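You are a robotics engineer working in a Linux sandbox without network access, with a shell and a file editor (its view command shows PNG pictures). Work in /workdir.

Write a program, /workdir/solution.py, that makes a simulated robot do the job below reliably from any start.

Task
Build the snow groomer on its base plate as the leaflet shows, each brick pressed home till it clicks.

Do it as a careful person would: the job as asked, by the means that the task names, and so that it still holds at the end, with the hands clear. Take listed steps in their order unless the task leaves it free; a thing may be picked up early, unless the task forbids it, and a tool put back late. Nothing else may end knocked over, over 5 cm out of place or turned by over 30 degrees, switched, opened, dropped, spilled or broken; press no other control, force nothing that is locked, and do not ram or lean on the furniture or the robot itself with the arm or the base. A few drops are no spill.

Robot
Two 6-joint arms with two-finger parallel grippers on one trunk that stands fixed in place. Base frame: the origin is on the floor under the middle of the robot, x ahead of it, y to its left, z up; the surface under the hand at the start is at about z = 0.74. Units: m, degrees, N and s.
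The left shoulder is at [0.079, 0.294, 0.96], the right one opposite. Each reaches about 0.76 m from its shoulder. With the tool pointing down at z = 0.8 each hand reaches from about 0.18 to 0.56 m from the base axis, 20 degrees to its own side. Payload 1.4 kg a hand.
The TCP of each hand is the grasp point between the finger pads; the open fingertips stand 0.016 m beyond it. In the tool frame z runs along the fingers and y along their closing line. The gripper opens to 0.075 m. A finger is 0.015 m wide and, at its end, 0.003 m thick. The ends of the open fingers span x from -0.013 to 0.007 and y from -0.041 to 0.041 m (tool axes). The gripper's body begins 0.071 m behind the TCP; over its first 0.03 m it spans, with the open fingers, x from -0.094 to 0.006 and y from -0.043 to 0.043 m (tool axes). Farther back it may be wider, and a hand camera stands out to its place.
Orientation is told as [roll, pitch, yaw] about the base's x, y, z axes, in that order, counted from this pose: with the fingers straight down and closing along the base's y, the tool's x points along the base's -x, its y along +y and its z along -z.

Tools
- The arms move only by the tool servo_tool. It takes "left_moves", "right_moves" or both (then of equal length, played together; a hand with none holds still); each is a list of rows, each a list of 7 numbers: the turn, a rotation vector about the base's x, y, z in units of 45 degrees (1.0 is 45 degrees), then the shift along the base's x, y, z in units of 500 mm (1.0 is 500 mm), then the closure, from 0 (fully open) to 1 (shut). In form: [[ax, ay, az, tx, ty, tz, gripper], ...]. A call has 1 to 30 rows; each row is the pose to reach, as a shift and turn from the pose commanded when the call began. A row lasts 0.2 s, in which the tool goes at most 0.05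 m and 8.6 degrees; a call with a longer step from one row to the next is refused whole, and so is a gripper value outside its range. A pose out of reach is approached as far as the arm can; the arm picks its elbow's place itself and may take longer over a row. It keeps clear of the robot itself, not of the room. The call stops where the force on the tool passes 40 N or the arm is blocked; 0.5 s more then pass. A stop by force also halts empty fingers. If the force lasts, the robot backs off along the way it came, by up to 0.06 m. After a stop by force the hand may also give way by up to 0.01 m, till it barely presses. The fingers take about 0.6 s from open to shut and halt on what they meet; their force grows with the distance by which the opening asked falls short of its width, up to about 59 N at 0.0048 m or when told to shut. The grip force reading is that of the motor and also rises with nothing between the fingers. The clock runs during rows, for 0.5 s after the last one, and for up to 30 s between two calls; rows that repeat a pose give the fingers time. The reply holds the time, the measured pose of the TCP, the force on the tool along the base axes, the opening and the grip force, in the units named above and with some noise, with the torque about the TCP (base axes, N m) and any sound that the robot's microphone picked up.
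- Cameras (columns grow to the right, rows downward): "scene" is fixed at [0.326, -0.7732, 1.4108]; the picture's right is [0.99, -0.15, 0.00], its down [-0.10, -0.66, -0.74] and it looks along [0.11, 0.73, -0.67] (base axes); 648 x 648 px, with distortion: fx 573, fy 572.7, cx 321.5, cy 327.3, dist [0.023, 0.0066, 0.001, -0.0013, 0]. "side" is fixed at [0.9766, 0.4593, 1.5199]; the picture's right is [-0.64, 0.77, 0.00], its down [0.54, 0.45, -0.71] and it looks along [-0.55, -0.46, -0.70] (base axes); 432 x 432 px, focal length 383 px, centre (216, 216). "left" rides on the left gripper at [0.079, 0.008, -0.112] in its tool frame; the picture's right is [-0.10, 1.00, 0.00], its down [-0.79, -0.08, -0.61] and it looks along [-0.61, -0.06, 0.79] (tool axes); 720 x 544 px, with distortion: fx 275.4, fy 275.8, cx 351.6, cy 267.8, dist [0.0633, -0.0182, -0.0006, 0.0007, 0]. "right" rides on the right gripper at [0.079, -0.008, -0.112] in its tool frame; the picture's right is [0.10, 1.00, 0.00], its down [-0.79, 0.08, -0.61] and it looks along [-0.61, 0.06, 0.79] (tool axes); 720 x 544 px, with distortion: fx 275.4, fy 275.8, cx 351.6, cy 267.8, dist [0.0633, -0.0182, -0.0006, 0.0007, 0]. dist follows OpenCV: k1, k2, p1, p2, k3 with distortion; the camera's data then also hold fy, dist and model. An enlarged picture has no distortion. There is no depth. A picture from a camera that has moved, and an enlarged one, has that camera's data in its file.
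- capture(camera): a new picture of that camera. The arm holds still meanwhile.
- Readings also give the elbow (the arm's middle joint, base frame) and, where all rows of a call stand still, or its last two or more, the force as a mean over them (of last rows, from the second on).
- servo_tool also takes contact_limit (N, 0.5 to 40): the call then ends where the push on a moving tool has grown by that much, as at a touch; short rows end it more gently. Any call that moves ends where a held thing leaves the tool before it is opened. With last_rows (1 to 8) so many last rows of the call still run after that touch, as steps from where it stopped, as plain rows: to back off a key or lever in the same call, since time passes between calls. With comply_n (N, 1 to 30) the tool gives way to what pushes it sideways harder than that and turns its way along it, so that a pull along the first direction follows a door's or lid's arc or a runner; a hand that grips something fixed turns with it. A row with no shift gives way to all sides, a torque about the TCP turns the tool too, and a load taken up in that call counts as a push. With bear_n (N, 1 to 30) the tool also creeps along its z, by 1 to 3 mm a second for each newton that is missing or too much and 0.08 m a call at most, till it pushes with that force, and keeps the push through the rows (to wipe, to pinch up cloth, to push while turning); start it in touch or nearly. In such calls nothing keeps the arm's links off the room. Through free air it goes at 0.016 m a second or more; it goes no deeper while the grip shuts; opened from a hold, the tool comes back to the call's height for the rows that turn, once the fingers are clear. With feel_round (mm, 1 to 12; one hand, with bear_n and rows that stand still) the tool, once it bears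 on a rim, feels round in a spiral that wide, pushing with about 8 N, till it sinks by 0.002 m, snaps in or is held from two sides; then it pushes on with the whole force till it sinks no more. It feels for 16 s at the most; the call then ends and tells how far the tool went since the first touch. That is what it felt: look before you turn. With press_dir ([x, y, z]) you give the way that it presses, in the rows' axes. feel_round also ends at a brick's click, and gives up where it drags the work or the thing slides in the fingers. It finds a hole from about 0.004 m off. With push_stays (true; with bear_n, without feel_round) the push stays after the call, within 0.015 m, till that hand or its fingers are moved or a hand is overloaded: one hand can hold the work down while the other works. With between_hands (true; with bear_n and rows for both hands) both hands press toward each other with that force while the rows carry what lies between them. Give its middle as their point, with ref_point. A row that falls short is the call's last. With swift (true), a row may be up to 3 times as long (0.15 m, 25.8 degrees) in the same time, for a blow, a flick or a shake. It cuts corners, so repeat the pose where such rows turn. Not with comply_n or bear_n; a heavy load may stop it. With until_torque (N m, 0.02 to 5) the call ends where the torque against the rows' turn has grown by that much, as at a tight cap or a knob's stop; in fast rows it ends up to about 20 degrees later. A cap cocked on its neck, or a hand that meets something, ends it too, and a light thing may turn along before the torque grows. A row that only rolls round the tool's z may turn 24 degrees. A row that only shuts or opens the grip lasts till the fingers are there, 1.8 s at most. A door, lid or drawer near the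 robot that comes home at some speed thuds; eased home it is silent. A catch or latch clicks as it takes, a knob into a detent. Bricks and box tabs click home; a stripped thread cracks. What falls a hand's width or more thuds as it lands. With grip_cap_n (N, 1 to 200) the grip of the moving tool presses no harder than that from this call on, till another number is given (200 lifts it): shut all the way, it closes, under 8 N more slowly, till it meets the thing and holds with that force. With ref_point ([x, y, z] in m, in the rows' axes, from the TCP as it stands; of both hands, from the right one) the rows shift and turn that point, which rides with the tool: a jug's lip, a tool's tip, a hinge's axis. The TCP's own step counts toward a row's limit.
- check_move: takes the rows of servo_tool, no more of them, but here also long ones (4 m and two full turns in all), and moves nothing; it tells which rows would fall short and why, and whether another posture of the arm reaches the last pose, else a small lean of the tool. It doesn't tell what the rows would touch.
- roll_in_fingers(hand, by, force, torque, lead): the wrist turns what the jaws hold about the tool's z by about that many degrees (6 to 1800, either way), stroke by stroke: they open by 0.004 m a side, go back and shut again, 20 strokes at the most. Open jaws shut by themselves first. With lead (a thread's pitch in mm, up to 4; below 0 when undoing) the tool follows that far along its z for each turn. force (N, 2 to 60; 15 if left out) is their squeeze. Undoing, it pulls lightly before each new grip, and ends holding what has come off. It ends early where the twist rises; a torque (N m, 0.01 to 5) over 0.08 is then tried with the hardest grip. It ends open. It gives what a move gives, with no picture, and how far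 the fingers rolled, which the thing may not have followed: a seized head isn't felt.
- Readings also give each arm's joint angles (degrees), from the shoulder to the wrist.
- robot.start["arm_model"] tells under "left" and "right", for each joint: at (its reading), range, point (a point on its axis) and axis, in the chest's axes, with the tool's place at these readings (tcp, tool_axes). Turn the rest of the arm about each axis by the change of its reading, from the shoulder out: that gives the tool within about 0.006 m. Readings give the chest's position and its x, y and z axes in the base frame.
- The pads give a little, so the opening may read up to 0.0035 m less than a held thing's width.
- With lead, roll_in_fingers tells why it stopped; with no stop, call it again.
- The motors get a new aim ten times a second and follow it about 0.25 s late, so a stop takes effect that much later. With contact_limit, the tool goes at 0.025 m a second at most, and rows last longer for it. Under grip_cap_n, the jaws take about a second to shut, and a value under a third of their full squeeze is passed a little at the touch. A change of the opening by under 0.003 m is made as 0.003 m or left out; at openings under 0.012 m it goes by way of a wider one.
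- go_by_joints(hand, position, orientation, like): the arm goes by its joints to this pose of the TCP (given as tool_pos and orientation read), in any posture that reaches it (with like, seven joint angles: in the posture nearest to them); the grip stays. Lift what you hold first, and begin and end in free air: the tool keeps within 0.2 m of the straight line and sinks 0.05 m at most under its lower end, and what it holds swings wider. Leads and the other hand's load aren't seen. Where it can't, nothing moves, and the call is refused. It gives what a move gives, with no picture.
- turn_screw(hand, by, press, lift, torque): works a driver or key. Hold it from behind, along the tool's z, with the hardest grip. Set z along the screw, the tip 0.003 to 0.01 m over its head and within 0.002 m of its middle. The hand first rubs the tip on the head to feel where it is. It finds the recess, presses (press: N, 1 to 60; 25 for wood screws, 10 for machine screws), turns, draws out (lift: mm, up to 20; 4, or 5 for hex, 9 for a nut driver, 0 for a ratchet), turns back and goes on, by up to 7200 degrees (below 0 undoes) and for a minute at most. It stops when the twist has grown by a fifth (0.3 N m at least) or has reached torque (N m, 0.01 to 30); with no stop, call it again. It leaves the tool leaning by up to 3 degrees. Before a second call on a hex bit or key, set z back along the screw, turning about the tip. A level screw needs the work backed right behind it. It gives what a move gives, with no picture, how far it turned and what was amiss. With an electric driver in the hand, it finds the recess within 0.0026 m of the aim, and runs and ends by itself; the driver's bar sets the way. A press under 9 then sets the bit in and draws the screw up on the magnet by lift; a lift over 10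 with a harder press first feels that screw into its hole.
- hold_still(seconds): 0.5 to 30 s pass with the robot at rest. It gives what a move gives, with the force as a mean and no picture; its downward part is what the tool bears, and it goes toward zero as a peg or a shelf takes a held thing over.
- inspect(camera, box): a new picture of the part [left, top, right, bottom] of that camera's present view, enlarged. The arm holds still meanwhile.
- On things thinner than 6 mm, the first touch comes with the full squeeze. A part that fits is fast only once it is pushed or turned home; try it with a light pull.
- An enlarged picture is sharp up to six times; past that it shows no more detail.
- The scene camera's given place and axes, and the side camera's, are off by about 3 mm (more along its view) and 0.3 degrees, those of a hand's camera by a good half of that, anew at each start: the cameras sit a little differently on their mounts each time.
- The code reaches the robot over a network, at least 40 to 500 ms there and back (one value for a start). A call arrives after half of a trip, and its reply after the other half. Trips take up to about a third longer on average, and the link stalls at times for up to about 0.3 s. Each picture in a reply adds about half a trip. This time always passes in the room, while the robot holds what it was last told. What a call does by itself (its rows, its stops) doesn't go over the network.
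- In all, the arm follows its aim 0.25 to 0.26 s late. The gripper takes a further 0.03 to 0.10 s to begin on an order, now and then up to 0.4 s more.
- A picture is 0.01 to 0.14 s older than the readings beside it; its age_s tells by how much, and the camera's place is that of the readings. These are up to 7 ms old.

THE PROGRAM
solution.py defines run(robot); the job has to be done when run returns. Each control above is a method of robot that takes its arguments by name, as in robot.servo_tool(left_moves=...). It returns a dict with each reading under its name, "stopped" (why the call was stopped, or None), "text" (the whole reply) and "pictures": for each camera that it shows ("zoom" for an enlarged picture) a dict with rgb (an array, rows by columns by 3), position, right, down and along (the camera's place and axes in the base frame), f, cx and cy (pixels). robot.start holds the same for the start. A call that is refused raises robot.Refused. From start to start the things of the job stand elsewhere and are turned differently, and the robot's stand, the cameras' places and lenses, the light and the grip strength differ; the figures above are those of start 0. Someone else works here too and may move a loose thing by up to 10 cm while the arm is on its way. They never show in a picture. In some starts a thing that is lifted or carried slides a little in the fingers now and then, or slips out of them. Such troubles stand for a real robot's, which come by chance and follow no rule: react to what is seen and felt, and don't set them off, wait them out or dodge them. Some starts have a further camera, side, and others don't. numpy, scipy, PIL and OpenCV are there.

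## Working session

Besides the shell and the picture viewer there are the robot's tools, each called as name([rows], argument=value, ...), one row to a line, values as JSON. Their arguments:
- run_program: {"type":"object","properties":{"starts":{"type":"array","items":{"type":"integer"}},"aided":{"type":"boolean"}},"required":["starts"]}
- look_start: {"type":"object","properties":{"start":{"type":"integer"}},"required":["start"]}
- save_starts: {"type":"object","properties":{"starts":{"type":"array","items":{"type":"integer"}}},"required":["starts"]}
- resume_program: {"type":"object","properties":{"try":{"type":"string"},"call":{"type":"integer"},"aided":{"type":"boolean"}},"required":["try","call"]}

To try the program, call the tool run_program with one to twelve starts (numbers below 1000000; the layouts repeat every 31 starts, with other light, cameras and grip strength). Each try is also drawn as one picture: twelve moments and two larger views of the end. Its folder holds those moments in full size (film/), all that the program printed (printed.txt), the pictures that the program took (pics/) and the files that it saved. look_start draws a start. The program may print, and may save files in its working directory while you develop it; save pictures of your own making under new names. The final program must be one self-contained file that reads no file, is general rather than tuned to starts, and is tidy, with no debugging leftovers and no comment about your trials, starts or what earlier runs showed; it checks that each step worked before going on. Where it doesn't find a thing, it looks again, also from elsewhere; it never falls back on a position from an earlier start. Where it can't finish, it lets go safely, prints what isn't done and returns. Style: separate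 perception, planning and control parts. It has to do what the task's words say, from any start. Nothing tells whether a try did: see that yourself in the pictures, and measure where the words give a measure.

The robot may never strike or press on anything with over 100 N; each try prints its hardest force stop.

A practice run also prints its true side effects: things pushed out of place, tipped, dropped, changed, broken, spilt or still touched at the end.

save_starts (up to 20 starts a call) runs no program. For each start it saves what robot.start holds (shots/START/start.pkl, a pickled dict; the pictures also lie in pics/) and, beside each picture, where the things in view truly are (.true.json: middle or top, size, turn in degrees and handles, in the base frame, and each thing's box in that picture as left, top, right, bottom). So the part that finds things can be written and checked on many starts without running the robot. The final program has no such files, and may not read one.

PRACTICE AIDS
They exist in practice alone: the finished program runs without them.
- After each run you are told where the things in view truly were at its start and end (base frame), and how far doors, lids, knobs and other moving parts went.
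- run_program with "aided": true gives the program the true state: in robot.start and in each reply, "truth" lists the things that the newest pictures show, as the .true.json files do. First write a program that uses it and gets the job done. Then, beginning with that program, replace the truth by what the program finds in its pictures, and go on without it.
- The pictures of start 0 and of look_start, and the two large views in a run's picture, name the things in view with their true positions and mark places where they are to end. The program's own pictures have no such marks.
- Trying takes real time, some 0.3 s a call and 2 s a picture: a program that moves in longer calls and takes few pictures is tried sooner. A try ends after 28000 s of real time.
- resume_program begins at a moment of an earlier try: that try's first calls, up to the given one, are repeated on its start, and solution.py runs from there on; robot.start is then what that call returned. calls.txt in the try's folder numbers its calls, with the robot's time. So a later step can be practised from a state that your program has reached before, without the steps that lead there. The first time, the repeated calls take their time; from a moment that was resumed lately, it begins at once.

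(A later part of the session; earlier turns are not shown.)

View /tmp/m.png

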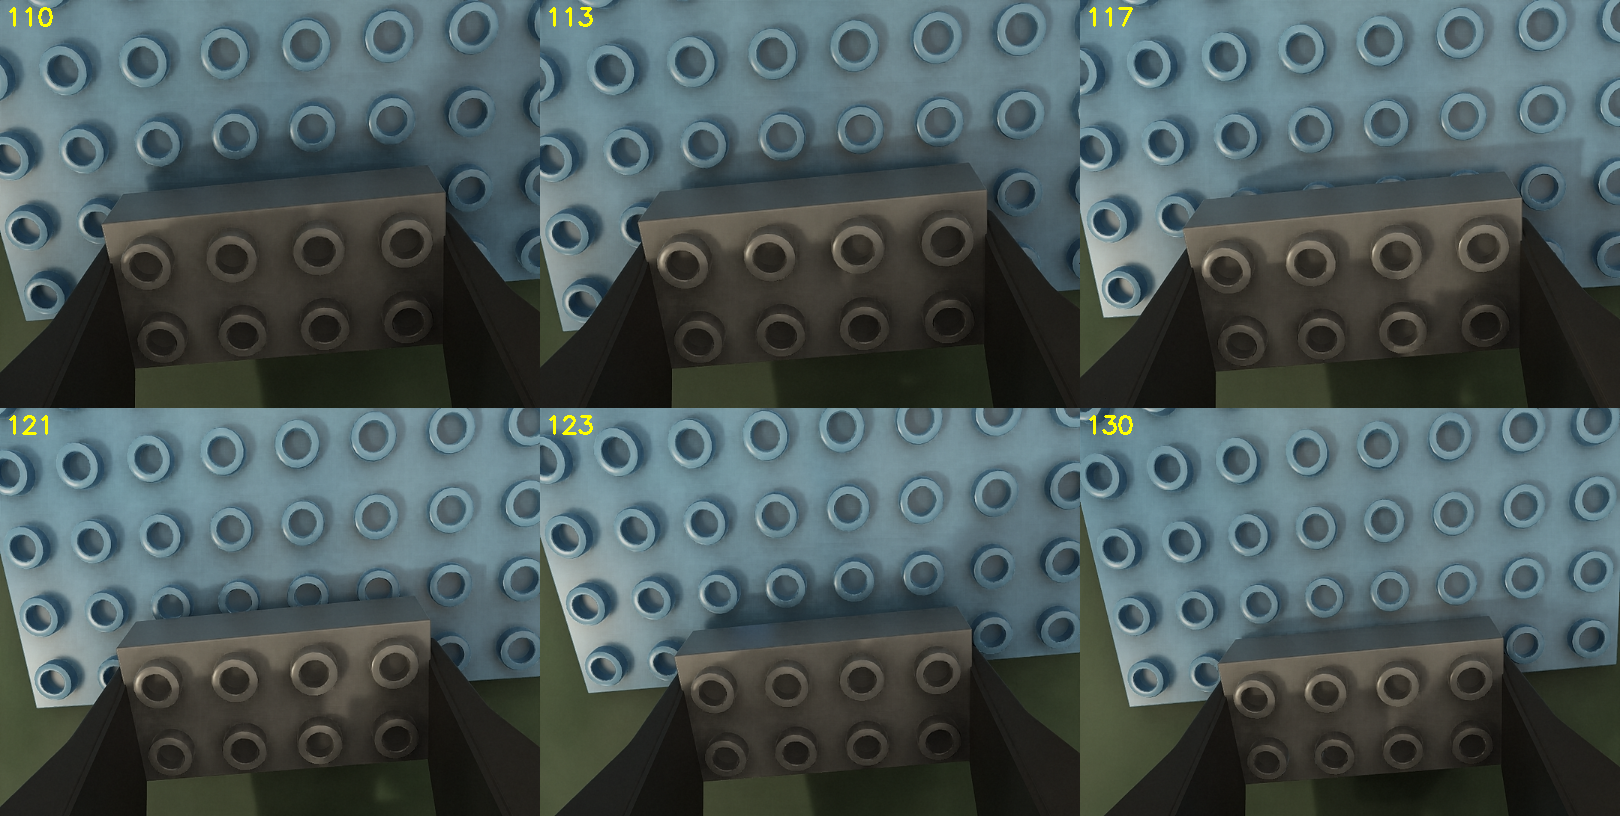

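```bash
cd /workdir && ls && wc -l src/*.py
```

```text
__pycache__
bak
dev
exp
pics
runs
shots
solution.py
src
start0
view
   157 src/a_geometry.py
   146 src/b_bricks.py
   256 src/c_vision.py
   259 src/d_survey.py
   116 src/e_calib.py
   198 src/f_plan.py
   422 src/g_grasps.py
   159 src/h_arm.py
   358 src/i_work.py
   225 src/j_job.py
  2296 total
# Notes
## Leaflet (same 15 bricks in all 31 layouts). Plate 12 (u) x 8 (v), pitch 16 mm, brick 19.2 high, plates 6.4, studs ~4.2
step2: grey 2x4 u0-1 v2-5 L0; yellow slope 2x4 u10-11 v2-5 L0 (studs u=10, slopes to +u)
step3: black slope 2x2 u7-8 v1-2 and v5-6 L0 (studs u=7)
step4: black 2x4 u3-6 v1-2 and v5-6 L0
step5: yellow 1x2 u7 v1-2, v5-6 L1; red 2x6 u5-6 v1-6 L1
step6: red 2x6 u3-4 v1-6 L1
step7: white 2x4 u5-6 v2-5 L2
step8: red plate 2x4 u5-6 v2-5 L3; red slope 2x4 u3-4 v2-5 L2 (studs u=4, slopes to -u)
step9: grey round 1x1 u4 v2 L3; orange round 2x2 u5-6 v3-4 L3+1/3
shots/N/ hold start.pkl + truth for layouts 0..30
```

```bash
cd /workdir && cat src/a_geometry.py src/b_bricks.py src/c_vision.py
```

```text
"""Builds the snow groomer of the leaflet on its base plate."""
import functools
import itertools
from dataclasses import dataclass, field, replace

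import cv2
import numpy as np
from scipy.optimize import least_squares, linear_sum_assignment
from scipy.spatial import ConvexHull
from scipy.spatial.transform import Rotation

# ======================================================================================
# Geometry
# ======================================================================================

UP = np.array([0.0, 0.0, 1.0])
NO_POINTS = np.zeros((0, 3))
TOOL_DOWN = np.diag([-1.0, 1.0, -1.0])


def unit(v):
    return v / np.maximum(np.linalg.norm(v, axis=-1, keepdims=True), 1e-12)


def wrap(angle, period=2 * np.pi):
    return (angle + period / 2) % period - period / 2


def frame(position=(0, 0, 0), rotation=None):
    pose = np.eye(4)
    pose[:3, 3] = position
    if rotation is not None:
        pose[:3, :3] = rotation
    return pose


def turn(vector):
    return cv2.Rodrigues(np.asarray(vector, float))[0]


def rotvec(rotation):
    return Rotation.from_matrix(rotation[:3, :3]).as_rotvec()


def twist(v):
    """The pose with shift v[:3] and rotation vector v[3:6]."""
    return frame(v[:3], turn(v[3:6]))


def twists(rows):
    poses = np.tile(np.eye(4), (len(rows), 1, 1))
    poses[:, :3, :3], poses[:, :3, 3] = Rotation.from_rotvec(rows[:, 3:]).as_matrix(), rows[:, :3]
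    return poses


def untwist(pose):
    return np.r_[pose[:3, 3], rotvec(pose)]


def upright(x, y, z, yaw):
    return frame((x, y, z), turn(UP * yaw))


def yaw_of(pose):
    return np.arctan2(pose[1, 0] - pose[0, 1], pose[0, 0] + pose[1, 1])


def tilt_of(pose):
    return np.arccos(np.clip(pose[2, 2], -1, 1))


def inv(pose):
    return frame(-pose[:3, :3].T @ pose[:3, 3], pose[:3, :3].T)


def apply(pose, points):
    return np.asarray(points) @ pose[:3, :3].T + pose[:3, 3]


def shifted(pose, shift):
    """One pose or a stack of them, moved along the base's axes."""
    return pose + frame(shift) - np.eye(4)


def raised(pose, height):
    return shifted(pose, UP * height)


def turned(pose, vector, pivot):
    """The pose turned about an axis through the pivot."""
    return frame(pivot) @ frame(rotation=turn(vector)) @ frame(-pivot) @ pose


def between(a, b, share):
    return frame(a[:3, 3] + share * (b - a)[:3, 3], turn(share * rotvec(b[:3, :3] @ a[:3, :3].T)) @ a[:3, :3])


def tool_rotation(heading, tilt):
    """The fingers close across the heading and point along it by the tilt; the camera is behind them."""
    return turn(UP * heading) @ turn([0, -tilt, 0]) @ TOOL_DOWN


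def gap(a, b):
    """Distance and angle between two poses."""
    return np.linalg.norm(a[:3, 3] - b[:3, 3]), np.linalg.norm(rotvec(a[:3, :3] @ b[:3, :3].T))


class Kinematics:
    """One arm's joints, from the arm model in the start readings. Angles are in radians."""

    def __init__(self, model, chest):
        used = [i for i, axis in enumerate(model["axis"]) if np.any(axis)]
        self.used = used
        self.at = np.radians(model["at"])[used]
        self.low, self.high = np.radians(model["range"])[used].T
        self.points = np.array(model["point"])[used] + chest
        self.axes = unit(np.array(model["axis"], float)[used])
        left, _, right = np.linalg.svd(np.array(model["tool_axes"]).T)
        self.tool = frame(np.array(model["tcp"]) + chest, left @ right)
        base, shoulder, elbow, wrist, roll = self.points[:5]
        self.base = base[:2]
        self.shoulder = np.array([np.linalg.norm(shoulder[:2] - base[:2]), shoulder[2]])
        self.upper, self.fore = np.linalg.norm(elbow - shoulder), np.linalg.norm(wrist - elbow)
        centre = roll + self.axes[4] * ((wrist - roll) @ self.axes[4])
        self.drop = np.linalg.norm(centre - wrist)
        self.centre = apply(inv(self.tool), centre)
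        self.signs = np.array([self.axes[0, 2], 1, 1, 1,
                               np.sign(self.axes[4, :2] @ (shoulder - base)[:2]),
                               np.sign(self.axes[5] @ self.tool[:3, 2])])
        self.zero = np.zeros(6)
        self.zero = self.at - self.inverse(self.tool)

    def forward(self, q):
        pose = np.eye(4)
        for point, axis, angle in zip(self.points, self.axes, q - self.at):
            rotation = turn(axis * angle)
            pose = pose @ frame(point - rotation @ point, rotation)
        return pose @ self.tool

    def inverse(self, pose):
        """Joint angles (elbow up) for one pose or a stack of them; NaN where out of reach."""
        x, z = pose[..., :3, 0], pose[..., :3, 2]
        centre = pose[..., :3, :3] @ self.centre + pose[..., :3, 3]
        out = centre[..., :2] - self.base
        azimuth = np.arctan2(out[..., 1], out[..., 0])
        radial = np.stack([np.cos(azimuth), np.sin(azimuth), 0 * azimuth], -1)
        normal = np.cross(UP, radial)
        pitch = np.arctan2((z * radial).sum(-1), z[..., 2]) % (2 * np.pi)
        roll = np.arcsin(np.clip((z * normal).sum(-1), -1, 1))
        back = unit(np.cross(normal, z))
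        spin = np.arctan2((np.cross(back, x) * z).sum(-1), (back * x).sum(-1))
        r = np.linalg.norm(out, axis=-1) - self.drop * np.sin(pitch) - self.shoulder[0]
        h = centre[..., 2] - self.drop * np.cos(pitch) - self.shoulder[1]
        cosine = (r * r + h * h - self.upper ** 2 - self.fore ** 2) / (2 * self.upper * self.fore)
        bend = np.arccos(np.where(abs(cosine) <= 1, cosine, np.nan))
        lean = np.arctan2(r, h) - np.arctan2(self.fore * np.sin(bend), self.upper + self.fore * np.cos(bend))
        return np.stack([azimuth, lean, bend, pitch - lean - bend, roll, spin], -1) * self.signs + self.zero


# ======================================================================================
# The bricks, the leaflet and the hand
# ======================================================================================

PITCH, BRICK, THIN = 0.016, 0.0192, 0.0064
STUD_HEIGHT, STUD_RADIUS, STUD_BORE = 0.0042, 0.00463, 0.00292
PLAY = 0.00025      # a side stands this far inside its grid line, and its lower edge as far up
LIP = 0.0069        # height of the low side of a slope


def hull_planes(points):
    return ConvexHull(points).equations


def line_samples(a, b, step):
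    count = max(2, int(np.linalg.norm(b - a) / step))
    share = (np.arange(count)[:, None] + 0.5) / count
    return a + share * (b - a), np.tile(unit(b - a), (count, 1))


def ring_samples(centres, radius, count):
    a = 2 * np.pi * (np.arange(count) + 0.5) / count
    ring, along = np.c_[np.cos(a), np.sin(a), 0 * a], np.c_[-np.sin(a), np.cos(a), 0 * a]
    return (np.asarray(centres)[:, None] + radius * ring).reshape(-1, 3), np.tile(along, (len(centres), 1))


class Shape:
    """A kind of brick. Its origin is the middle of its underside; a slope falls toward +x."""

    def __init__(self, name, colour, nx, ny, height=BRICK, form="box"):
        self.name, self.colour, self.height, self.form = name, colour, height, form
        self.half = np.array([nx, ny]) * PITCH / 2 - PLAY
        self.radius = self.half[0] if form == "round" else np.linalg.norm(self.half)
        self.period = 2 * np.pi if form == "slope" else np.pi / 2 if nx == ny else np.pi
        if form == "round" and nx == 1:
            self.period = np.pi / 6
        self.turns = np.array([upright(0, 0, 0, a) for a in np.arange(0, 2 * np.pi - 0.01, self.period)])
        self.studs = np.array([[(i - (nx - 1) / 2) * PITCH, (j - (ny - 1) / 2) * PITCH, height]
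                               for i in range(1 if form == "slope" else nx) for j in range(ny)])
        hx, hy = self.half
        if form == "round":
            self.corners = ring_samples([[0, 0, PLAY], [0, 0, height]], hx, 24)[0]
            body = [ring_samples([[0, 0, z]], hx, 16 * nx + 12) for z in (PLAY, height)]
        else:
            section = [(-hx, PLAY), (hx, PLAY), (hx, height), (-hx, height)]
            if form == "slope":
                section[2:3] = [(hx, LIP), (0, height)]
            ends = np.array([[[x, y, z] for x, z in section] for y in (-hy, hy)])
            self.corners = ends.reshape(-1, 3)
            edges = list(zip(*ends)) + [(end[i - 1], end[i]) for end in ends for i in range(len(end))]
            body = [line_samples(a, b, 0.002) for a, b in edges]
        self.planes = hull_planes(self.corners)
        tops = self.studs + UP * STUD_HEIGHT
        rings = [ring_samples(tops, STUD_RADIUS, 12), ring_samples(tops, STUD_BORE, 12),
                 ring_samples(self.studs, STUD_RADIUS, 12)]
        self.points = np.vstack([p for p, _ in body + rings])
        self.tangents = np.vstack([t for _, t in body + rings])
        self.on_body = np.arange(len(self.points)) < sum(len(p) for p, _ in body)
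        self.outline = np.vstack([self.corners, ring_samples(tops, STUD_RADIUS, 8)[0]])

    def __repr__(self):
        return self.name


BASE_PLATE = Shape("base plate", "blue", 12, 8, THIN)
GREY_2X4 = Shape("grey 2x4 brick", "grey", 2, 4)
BLACK_2X4 = Shape("black 2x4 brick", "black", 2, 4)
WHITE_2X4 = Shape("white 2x4 brick", "white", 2, 4)
RED_2X6 = Shape("red 2x6 brick", "red", 2, 6)
RED_PLATE = Shape("red 2x4 plate", "red", 2, 4, THIN)
YELLOW_1X2 = Shape("yellow 1x2 brick", "yellow", 1, 2)
YELLOW_SLOPE = Shape("yellow 2x4 slope", "yellow", 2, 4, form="slope")
RED_SLOPE = Shape("red 2x4 slope", "red", 2, 4, form="slope")
BLACK_SLOPE = Shape("black 2x2 slope", "black", 2, 2, form="slope")
GREY_ROUND = Shape("grey round brick", "grey", 1, 1, form="round")
ORANGE_ROUND = Shape("orange round brick", "orange", 2, 2, form="round")


@dataclass(eq=False)
class Seat:
    """Where the leaflet puts a brick: its middle in studs from the plate's corner stud."""
    step: int
    shape: Shape
    u: float
    v: float
    level: float
    turned: float = 0

    @property
    def pose(self):
        return upright((self.u - 5.5) * PITCH, (self.v - 3.5) * PITCH, THIN + self.level * BRICK,
                       np.radians(self.turned))


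LEAFLET = [
    Seat(2, GREY_2X4, 0.5, 3.5, 0), Seat(2, YELLOW_SLOPE, 10.5, 3.5, 0),
    Seat(3, BLACK_SLOPE, 7.5, 1.5, 0), Seat(3, BLACK_SLOPE, 7.5, 5.5, 0),
    Seat(4, BLACK_2X4, 4.5, 1.5, 0, 90), Seat(4, BLACK_2X4, 4.5, 5.5, 0, 90),
    Seat(5, YELLOW_1X2, 7, 1.5, 1), Seat(5, YELLOW_1X2, 7, 5.5, 1), Seat(5, RED_2X6, 5.5, 3.5, 1),
    Seat(6, RED_2X6, 3.5, 3.5, 1),
    Seat(7, WHITE_2X4, 5.5, 3.5, 2),
    Seat(8, RED_PLATE, 5.5, 3.5, 3), Seat(8, RED_SLOPE, 3.5, 3.5, 2, 180),
    Seat(9, GREY_ROUND, 4, 2, 3), Seat(9, ORANGE_ROUND, 5.5, 3.5, 3 + THIN / BRICK),
]

TABLE = 0.74        # about; the true height is measured
OPEN = 0.075
TIP = 0.016         # the fingertips' place along the tool's z
FINGER_POINT = np.array([0.0071, 0.0, 0.0138])       # between the fingers' corners that stand out in their camera
# Sections of a finger, from its tip up: z, least x, greatest x, thickness (tool frame).
FINGER = np.array([[TIP, -0.0055, 0.007, 0.0025], [-0.012, -0.030, 0.007, 0.0067],
                   [-0.033, -0.052, 0.008, 0.016], [-0.060, -0.097, 0.009, 0.028]])


def box_points(low, high, step=1.0):
    axes = [np.linspace(a, b, int((b - a) / step) + 2) for a, b in zip(low, high)]
    return np.array(list(itertools.product(*axes)))


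# The gripper's body, the wrist motor, the camera's arm and the camera (tool frame).
HAND = np.vstack([box_points((-0.097, -0.055, -0.1), (0.009, 0.055, -0.06), 0.041),
                  box_points((-0.135, -0.03, -0.2), (-0.07, 0.03, -0.14)),
                  box_points((0.0, -0.008, -0.131), (0.075, 0.008, -0.13), 0.02),
                  apply(frame((0.086, 0, -0.122), turn([0, -0.66, 0])),
                        box_points((-0.011, -0.019, -0.011), (0.011, 0.019, 0.011), 0.02))])


def hand_blocks(opening, grown):
    """Corner points of the convex pieces of the hand that its own camera sees."""
    fingers = [np.array([[x, side * (opening / 2 + y), z + grown] for z, x0, x1, thick in FINGER[i:i + 2]
                         for x in (x0 - grown, x1 + grown) for y in (-grown / 2, thick + grown)])
               for side in (-1, 1) for i in range(len(FINGER) - 1)]
    return fingers + [box_points((-0.097, -0.06, -0.12), (0.009 + grown, 0.06, -0.06 + grown))]


@functools.lru_cache(None)
def hand_points(narrowest, widest):
    """Points on the hand while the fingers move between two openings."""
    points = []
    for z in TIP - np.array([0, 3, 6, 10, 14, 19, 25, 32, 40, 50, 62]) / 1000:
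        x0, x1, thick = (np.interp(-z, -FINGER[:, 0], FINGER[:, i]) for i in (1, 2, 3))
        points += [[x, side * y, z] for x in np.linspace(x0, x1, 3 + int((x1 - x0) / 0.02))
                   for y in (narrowest / 2, widest / 2 + thick) for side in (-1, 1)]
    return np.vstack([points, HAND])


# ======================================================================================
# Perception: fitting known shapes to pictures
# ======================================================================================

def camera_pose(picture):
    left, _, right = np.linalg.svd(np.c_[picture["right"], picture["down"], picture["along"]])
    return frame(picture["position"], left @ right)


class View:
    """An undistorted picture. `pose` is the camera's place in the frame that things are given in."""

    def __init__(self, picture):
        self.rgb = np.asarray(picture["rgb"], np.uint8)
        self.f = np.array([picture["f"], picture.get("fy", picture["f"])], float)
        self.c = np.array([picture["cx"], picture["cy"]], float)
        self.size = np.array(self.rgb.shape[1::-1])
        self.valid = np.ones(self.rgb.shape[:2], np.uint8)
        if np.any(picture.get("dist", 0)):
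            matrix = np.array([[self.f[0], 0, self.c[0]], [0, self.f[1], self.c[1]], [0, 0, 1]])
            maps = cv2.initUndistortRectifyMap(matrix, np.array(picture["dist"], float), None, matrix,
                                               tuple(self.size), cv2.CV_32FC1)
            self.rgb = cv2.remap(self.rgb, *maps, cv2.INTER_CUBIC, borderMode=cv2.BORDER_REPLICATE)
            self.valid = cv2.remap(self.valid, *maps, cv2.INTER_NEAREST)
        self.pose = self.told = camera_pose(picture)
        self.log = cv2.GaussianBlur(np.log(self.rgb.astype(np.float32) + 12), (0, 0), 0.8)
        self.blockers = []      # convex things that ride with the camera, as planes in its frame
        self.hand_mask = np.zeros(self.valid.shape, bool)
        self.leeway = np.array([0.03, 0.03, 0.01, 0.02, 0.02, 0.2])     # how far off things may seem in it
        self._fields = {}

    @property
    def eye(self):
        return self.pose[:3, 3]

    def pixels(self, local):
        return local[..., :2] / np.maximum(local[..., 2:], 1e-3) * self.f + self.c

    def project(self, points):
        return self.pixels(apply(inv(self.pose), points))

    def onto_level(self, pixels, z):
        rays = np.concatenate([(pixels - self.c) / self.f, np.ones_like(pixels[..., :1])], -1) @ self.pose[:3, :3].T
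        return self.eye + rays * (z - self.eye[2]) / np.minimum(rays[..., 2:], -1e-6)

    def inside(self, pixels, border=3):
        return ((pixels >= border) & (pixels < self.size - 1 - border)).all(-1)

    def at(self, image, pixels):
        column, row = np.moveaxis(np.clip(pixels + 0.5, 0, self.size - 1).astype(int), -1, 0)
        return image[row, column]

    def scale(self, point):
        """Pixels to a metre at that point."""
        return self.f[0] / max(apply(inv(self.pose), point)[2], 0.03)

    def edge_field(self, blur):
        """Edge directions as doubled-angle vectors of length up to 1, whatever the contrast."""
        blur = 2 ** (round(2 * np.log2(max(blur, 0.5))) / 2)
        if not self._fields:
            gx, gy = cv2.Sobel(self.log, -1, 1, 0) / 8, cv2.Sobel(self.log, -1, 0, 1) / 8
            power = (gx * gx + gy * gy).sum(2)
            weight = 1 / (power + 0.015 ** 2 + 3 * np.median(power))
            self._fields[0] = np.dstack([(gx * gx - gy * gy).sum(2) * weight, 2 * (gx * gy).sum(2) * weight])
        if blur not in self._fields:
            doubled = cv2.GaussianBlur(self._fields[0], (0, 0), blur) * max(1, blur / 1.5) ** 0.7
            doubled[[0, -1]] = doubled[:, [0, -1]] = 0
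            self._fields[blur] = doubled
        return self._fields[blur]


def behind_planes(planes, points, eye):
    """Which points a convex body hides from the eye."""
    height = points @ planes[:, :3].T + planes[:, 3] + 0.00005
    rate = (eye - points) @ planes[:, :3].T
    rate[abs(rate) < 1e-9] = 1e-9
    reach = -height / rate
    enter = np.where(rate < 0, reach, 0).max(1).clip(0)
    return enter < np.where(rate > 0, reach, 1).min(1).clip(None, 1)


def behind_studs(studs, points, eye):
    """Which points the studs on one top face hide from the eye."""
    hidden = np.zeros(len(points), bool)
    ray = eye - points
    rise = np.where(abs(ray[:, 2]) < 1e-9, 1e-9, ray[:, 2])
    ends = np.sort((studs[0, 2] + np.array([0, STUD_HEIGHT - 0.0001]) - points[:, 2:]) / rise[:, None]).clip(0, 1)
    low = np.flatnonzero(ends[:, 1] > ends[:, 0])
    flat, offset = ray[low, None, :2], studs[None, :, :2] - points[low, None, :2]
    share = ((offset * flat).sum(2) / ((flat * flat).sum(2) + 1e-12)).clip(ends[low, :1], ends[low, 1:])
    hidden[low] = (((offset - share[..., None] * flat) ** 2).sum(2) < (STUD_RADIUS - 0.0002) ** 2).any(1)
    return hidden


def hidden_by(view, points, others):
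    """Which points lie behind the other things, given as (shape, pose), or behind the hand."""
    hidden = np.zeros(len(points), bool)
    for shape, pose in others:
        local, eye = apply(inv(pose), points), apply(inv(pose), view.eye)
        hidden |= behind_planes(shape.planes, local, eye) | behind_studs(shape.studs, local, eye)
    local = apply(inv(view.pose), points)
    for planes in view.blockers:
        hidden |= behind_planes(planes, local, np.zeros(3))
    return hidden


class Edges:
    """The edge points of a rigid group of shapes that show in a view when it stands near `pose`."""

    def __init__(self, view, parts, pose, others=(), border=3):
        points, tangents, on_body, owner = [], [], [], []
        for index, (shape, place) in enumerate(parts):
            p, t, b = shape.points, shape.tangents, shape.on_body
            if shape.form == "round":
                eye = apply(inv(pose @ place), view.eye)
                side = unit(np.cross(UP, eye)) * shape.radius * 1.01
                for foot in (side, -side):
                    more, along = line_samples(foot, foot + UP * shape.height, 0.0015)
                    p, t, b = np.r_[p, more], np.r_[t, along], np.r_[b, np.ones(len(more), bool)]
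            points.append(apply(place, p))
            tangents.append(t @ place[:3, :3].T)
            on_body.append(b)
            owner.append(np.full(len(p), index))
        points, tangents, on_body, owner = map(np.concatenate, (points, tangents, on_body, owner))
        world = apply(pose, points)
        seen = view.inside(view.project(world), border)
        seen[seen] = ~hidden_by(view, world[seen], [(s, pose @ p) for s, p in parts] + list(others))
        self.view = view
        self.points, self.tangents, self.on_body, self.owner = points[seen], tangents[seen], on_body[seen], owner[seen]

    def __len__(self):
        return len(self.points)

    def _project(self, poses, pick=slice(None)):
        """Pixels and unit normals of the points, and the points in the camera's frame."""
        to_camera = inv(self.view.pose) @ poses
        rotation = np.swapaxes(to_camera[..., :3, :3], -1, -2)
        local = self.points[pick] @ rotation + to_camera[..., None, :3, 3]
        along = self.tangents[pick] @ rotation
        along = unit(along[..., :2] * local[..., 2:] - local[..., :2] * along[..., 2:])
        return self.view.pixels(local), along[..., ::-1] * [-1, 1], local

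    def agreement(self, poses, blur=1.0, pick=slice(None)):
        """For each point, how well the picture's edge direction agrees with it (-1 to 1)."""
        pixels, normal, _ = self._project(poses, pick)
        doubled = self.view.at(self.view.edge_field(blur), pixels)
        nx, ny = normal[..., 0], normal[..., 1]
        return doubled[..., 0] * (nx * nx - ny * ny) + doubled[..., 1] * 2 * nx * ny

    def score(self, poses, blur=1.0, most=None):
        """Mean agreement for one pose or a stack; outlines and studs count alike."""
        poses = np.asarray(poses)
        if poses.ndim == 3 and len(poses) > 1000:
            return np.concatenate([self.score(poses[i:i + 1000], blur, most) for i in range(0, len(poses), 1000)])
        total = np.zeros(poses.shape[:-2])
        for group in (np.flatnonzero(self.on_body), np.flatnonzero(~self.on_body)):
            if most and len(group) > most // 2:
                group = np.random.default_rng(0).choice(group, most // 2, replace=False)
            if len(group):
                total = total + self.agreement(poses, blur, group).sum(-1) / max(len(group), 12) / 2
        return total

    def slopes(self, pose):
        """How far each edge moves across itself in the picture by a twist of the pose."""
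        _, normal, local = self._project(pose)
        flat = normal * self.view.f / local[:, 2:]
        by_shift = np.c_[flat, -(flat * local[:, :2]).sum(1) / local[:, 2]] @ (inv(self.view.pose) @ pose)[:3, :3]
        return np.c_[by_shift, np.cross(self.points, by_shift)]

    def equations(self, pose, reach):
        """The slopes, the offsets to the strongest edges within `reach` pixels, and their weights."""
        pixels, normal, _ = self._project(pose)
        steps = np.arange(-reach - 1, reach + 1.01, 0.5)
        probe = (pixels[:, None] + normal[:, None] * steps[:, None]).astype(np.float32)
        profile = cv2.remap(self.view.log, probe[..., 0], probe[..., 1], cv2.INTER_CUBIC,
                            borderMode=cv2.BORDER_REPLICATE)
        slope = np.linalg.norm(profile[:, 2:] - profile[:, :-2], axis=2)
        middle = slope[:, 1:-1]
        peaks = (middle >= slope[:, :-2]) & (middle > slope[:, 2:])
        merit = peaks * np.sqrt(middle) * np.exp(-0.5 * (steps[2:-2] / reach) ** 2)
        best, rows = merit.argmax(1), np.arange(len(self))
        a, b, c = slope[rows, best], slope[rows, best + 1], slope[rows, best + 2]
        offset = steps[2:-2][best] + (0.25 * (a - c) / np.minimum(a - 2 * b + c, -1e-9)).clip(-0.25, 0.25)
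        weight = peaks[rows, best] * b * b / (b * b + 0.04 ** 2)
        return self.slopes(pose), offset, weight

    def climb(self, pose, leeway, size):
        """Moves the pose uphill on the blurred score, which reaches about `size` pixels, past the nearest edges."""
        slopes, random = self.slopes(pose), np.random.default_rng(0)
        spread = np.linalg.cholesky(np.linalg.inv(slopes.T @ slopes / len(self) / size ** 2 + np.diag(1 / np.square(leeway))))
        moved = np.zeros(6)
        for share in (1, 1, 1, 0.7, 0.7, 0.5, 0.5, 0.35):
            steps = random.normal(size=(50, 6)) @ spread.T * share * 0.45
            tries = moved + np.r_[steps, -steps]
            merit = self.score(pose @ twists(tries), 0.7 * size * share, most=400) - 0.004 * ((tries / leeway) ** 2).sum(1)
            moved = tries[np.argsort(-merit)[:10]].mean(0)
        return pose @ twist(moved)


def refine(views, parts, pose, leeway, others=(), reaches=(4, 3, 2, 1.5, 1.5), prior=None):
    """Moves the pose till the edges fit; `leeway` holds six standard deviations in its own axes."""
    prior, stiffness = pose if prior is None else prior, np.diag(1 / np.square(leeway))
    edges = [e for e in (Edges(view, parts, pose, others) for view in views) if len(e) > 5]
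    for reach in reaches if edges else ():
        slopes, offset, weight = map(np.concatenate, zip(*(e.equations(pose, reach) for e in edges)))
        pull, step = stiffness @ untwist(inv(pose) @ prior), np.zeros(6)
        for width in (reach, reach / 2, reach / 3):
            weighted = slopes.T * (weight / (1 + ((offset - slopes @ step) / width) ** 2) ** 2)
            step = np.linalg.solve(weighted @ slopes + stiffness, weighted @ offset + pull)
        pose = pose @ twist(step)
    return pose


def match(view, parts, pose, others=()):
    edges = Edges(view, parts, pose, others)
    return float(edges.score(pose)) if len(edges) else 0.0


def pose_grid(pose, spans, steps):
    """All poses within the spans (three shifts, three turns, own axes) round a pose."""
    axes = [np.arange(-int(span / step + 0.5), int(span / step + 0.5) + 1) * step if span else [0.0]
            for span, step in zip(spans, steps)]
    return pose @ twists(np.stack(np.meshgrid(*axes, indexing="ij"), -1).reshape(-1, 6))


def search(view, parts, pose, spans, leeway, others=(), step=0.0015, tries=4):
    """The best-fitting pose within the spans round a guess, and its score."""
    edges = Edges(view, parts, pose, others)
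    if len(edges) < 10:
        return pose, 0.0
    extent = max(np.sqrt(edges.points.var(0).sum()) * 1.2, 0.008)
    grid = pose_grid(pose, spans, [step] * 3 + [step / extent] * 3)
    blur = 0.55 * step * view.scale(pose[:3, 3])
    scores = edges.score(grid, blur, most=300)
    found = []
    for _ in range(tries):
        best = grid[scores.argmax()]
        start = edges.climb(best, leeway, max(2.0, 2 * blur))
        fitted = refine([view], parts, start, leeway, others, (max(2.5, blur), 2.5, 2, 1.5, 1.5), best)
        found.append((fitted, match(view, parts, fitted, others)))
        apart = np.linalg.norm(grid[:, :3, 3] - best[:3, 3], axis=1) + extent * np.linalg.norm(
            grid[:, :3, :3] - best[:3, :3], axis=(1, 2)) / np.sqrt(2)
        scores[apart < 2.5 * step] = -np.inf
        if not np.isfinite(scores.max()):
            break
    return max(found, key=lambda f: f[1])


def alone(shape):
    return [(shape, np.eye(4))]


FREE = np.array([0.01, 0.01, 0.01, 0.1, 0.1, 0.1])
ON_TABLE = np.array([0.01, 0.01, 0.002, 0.005, 0.005, 0.2])
```

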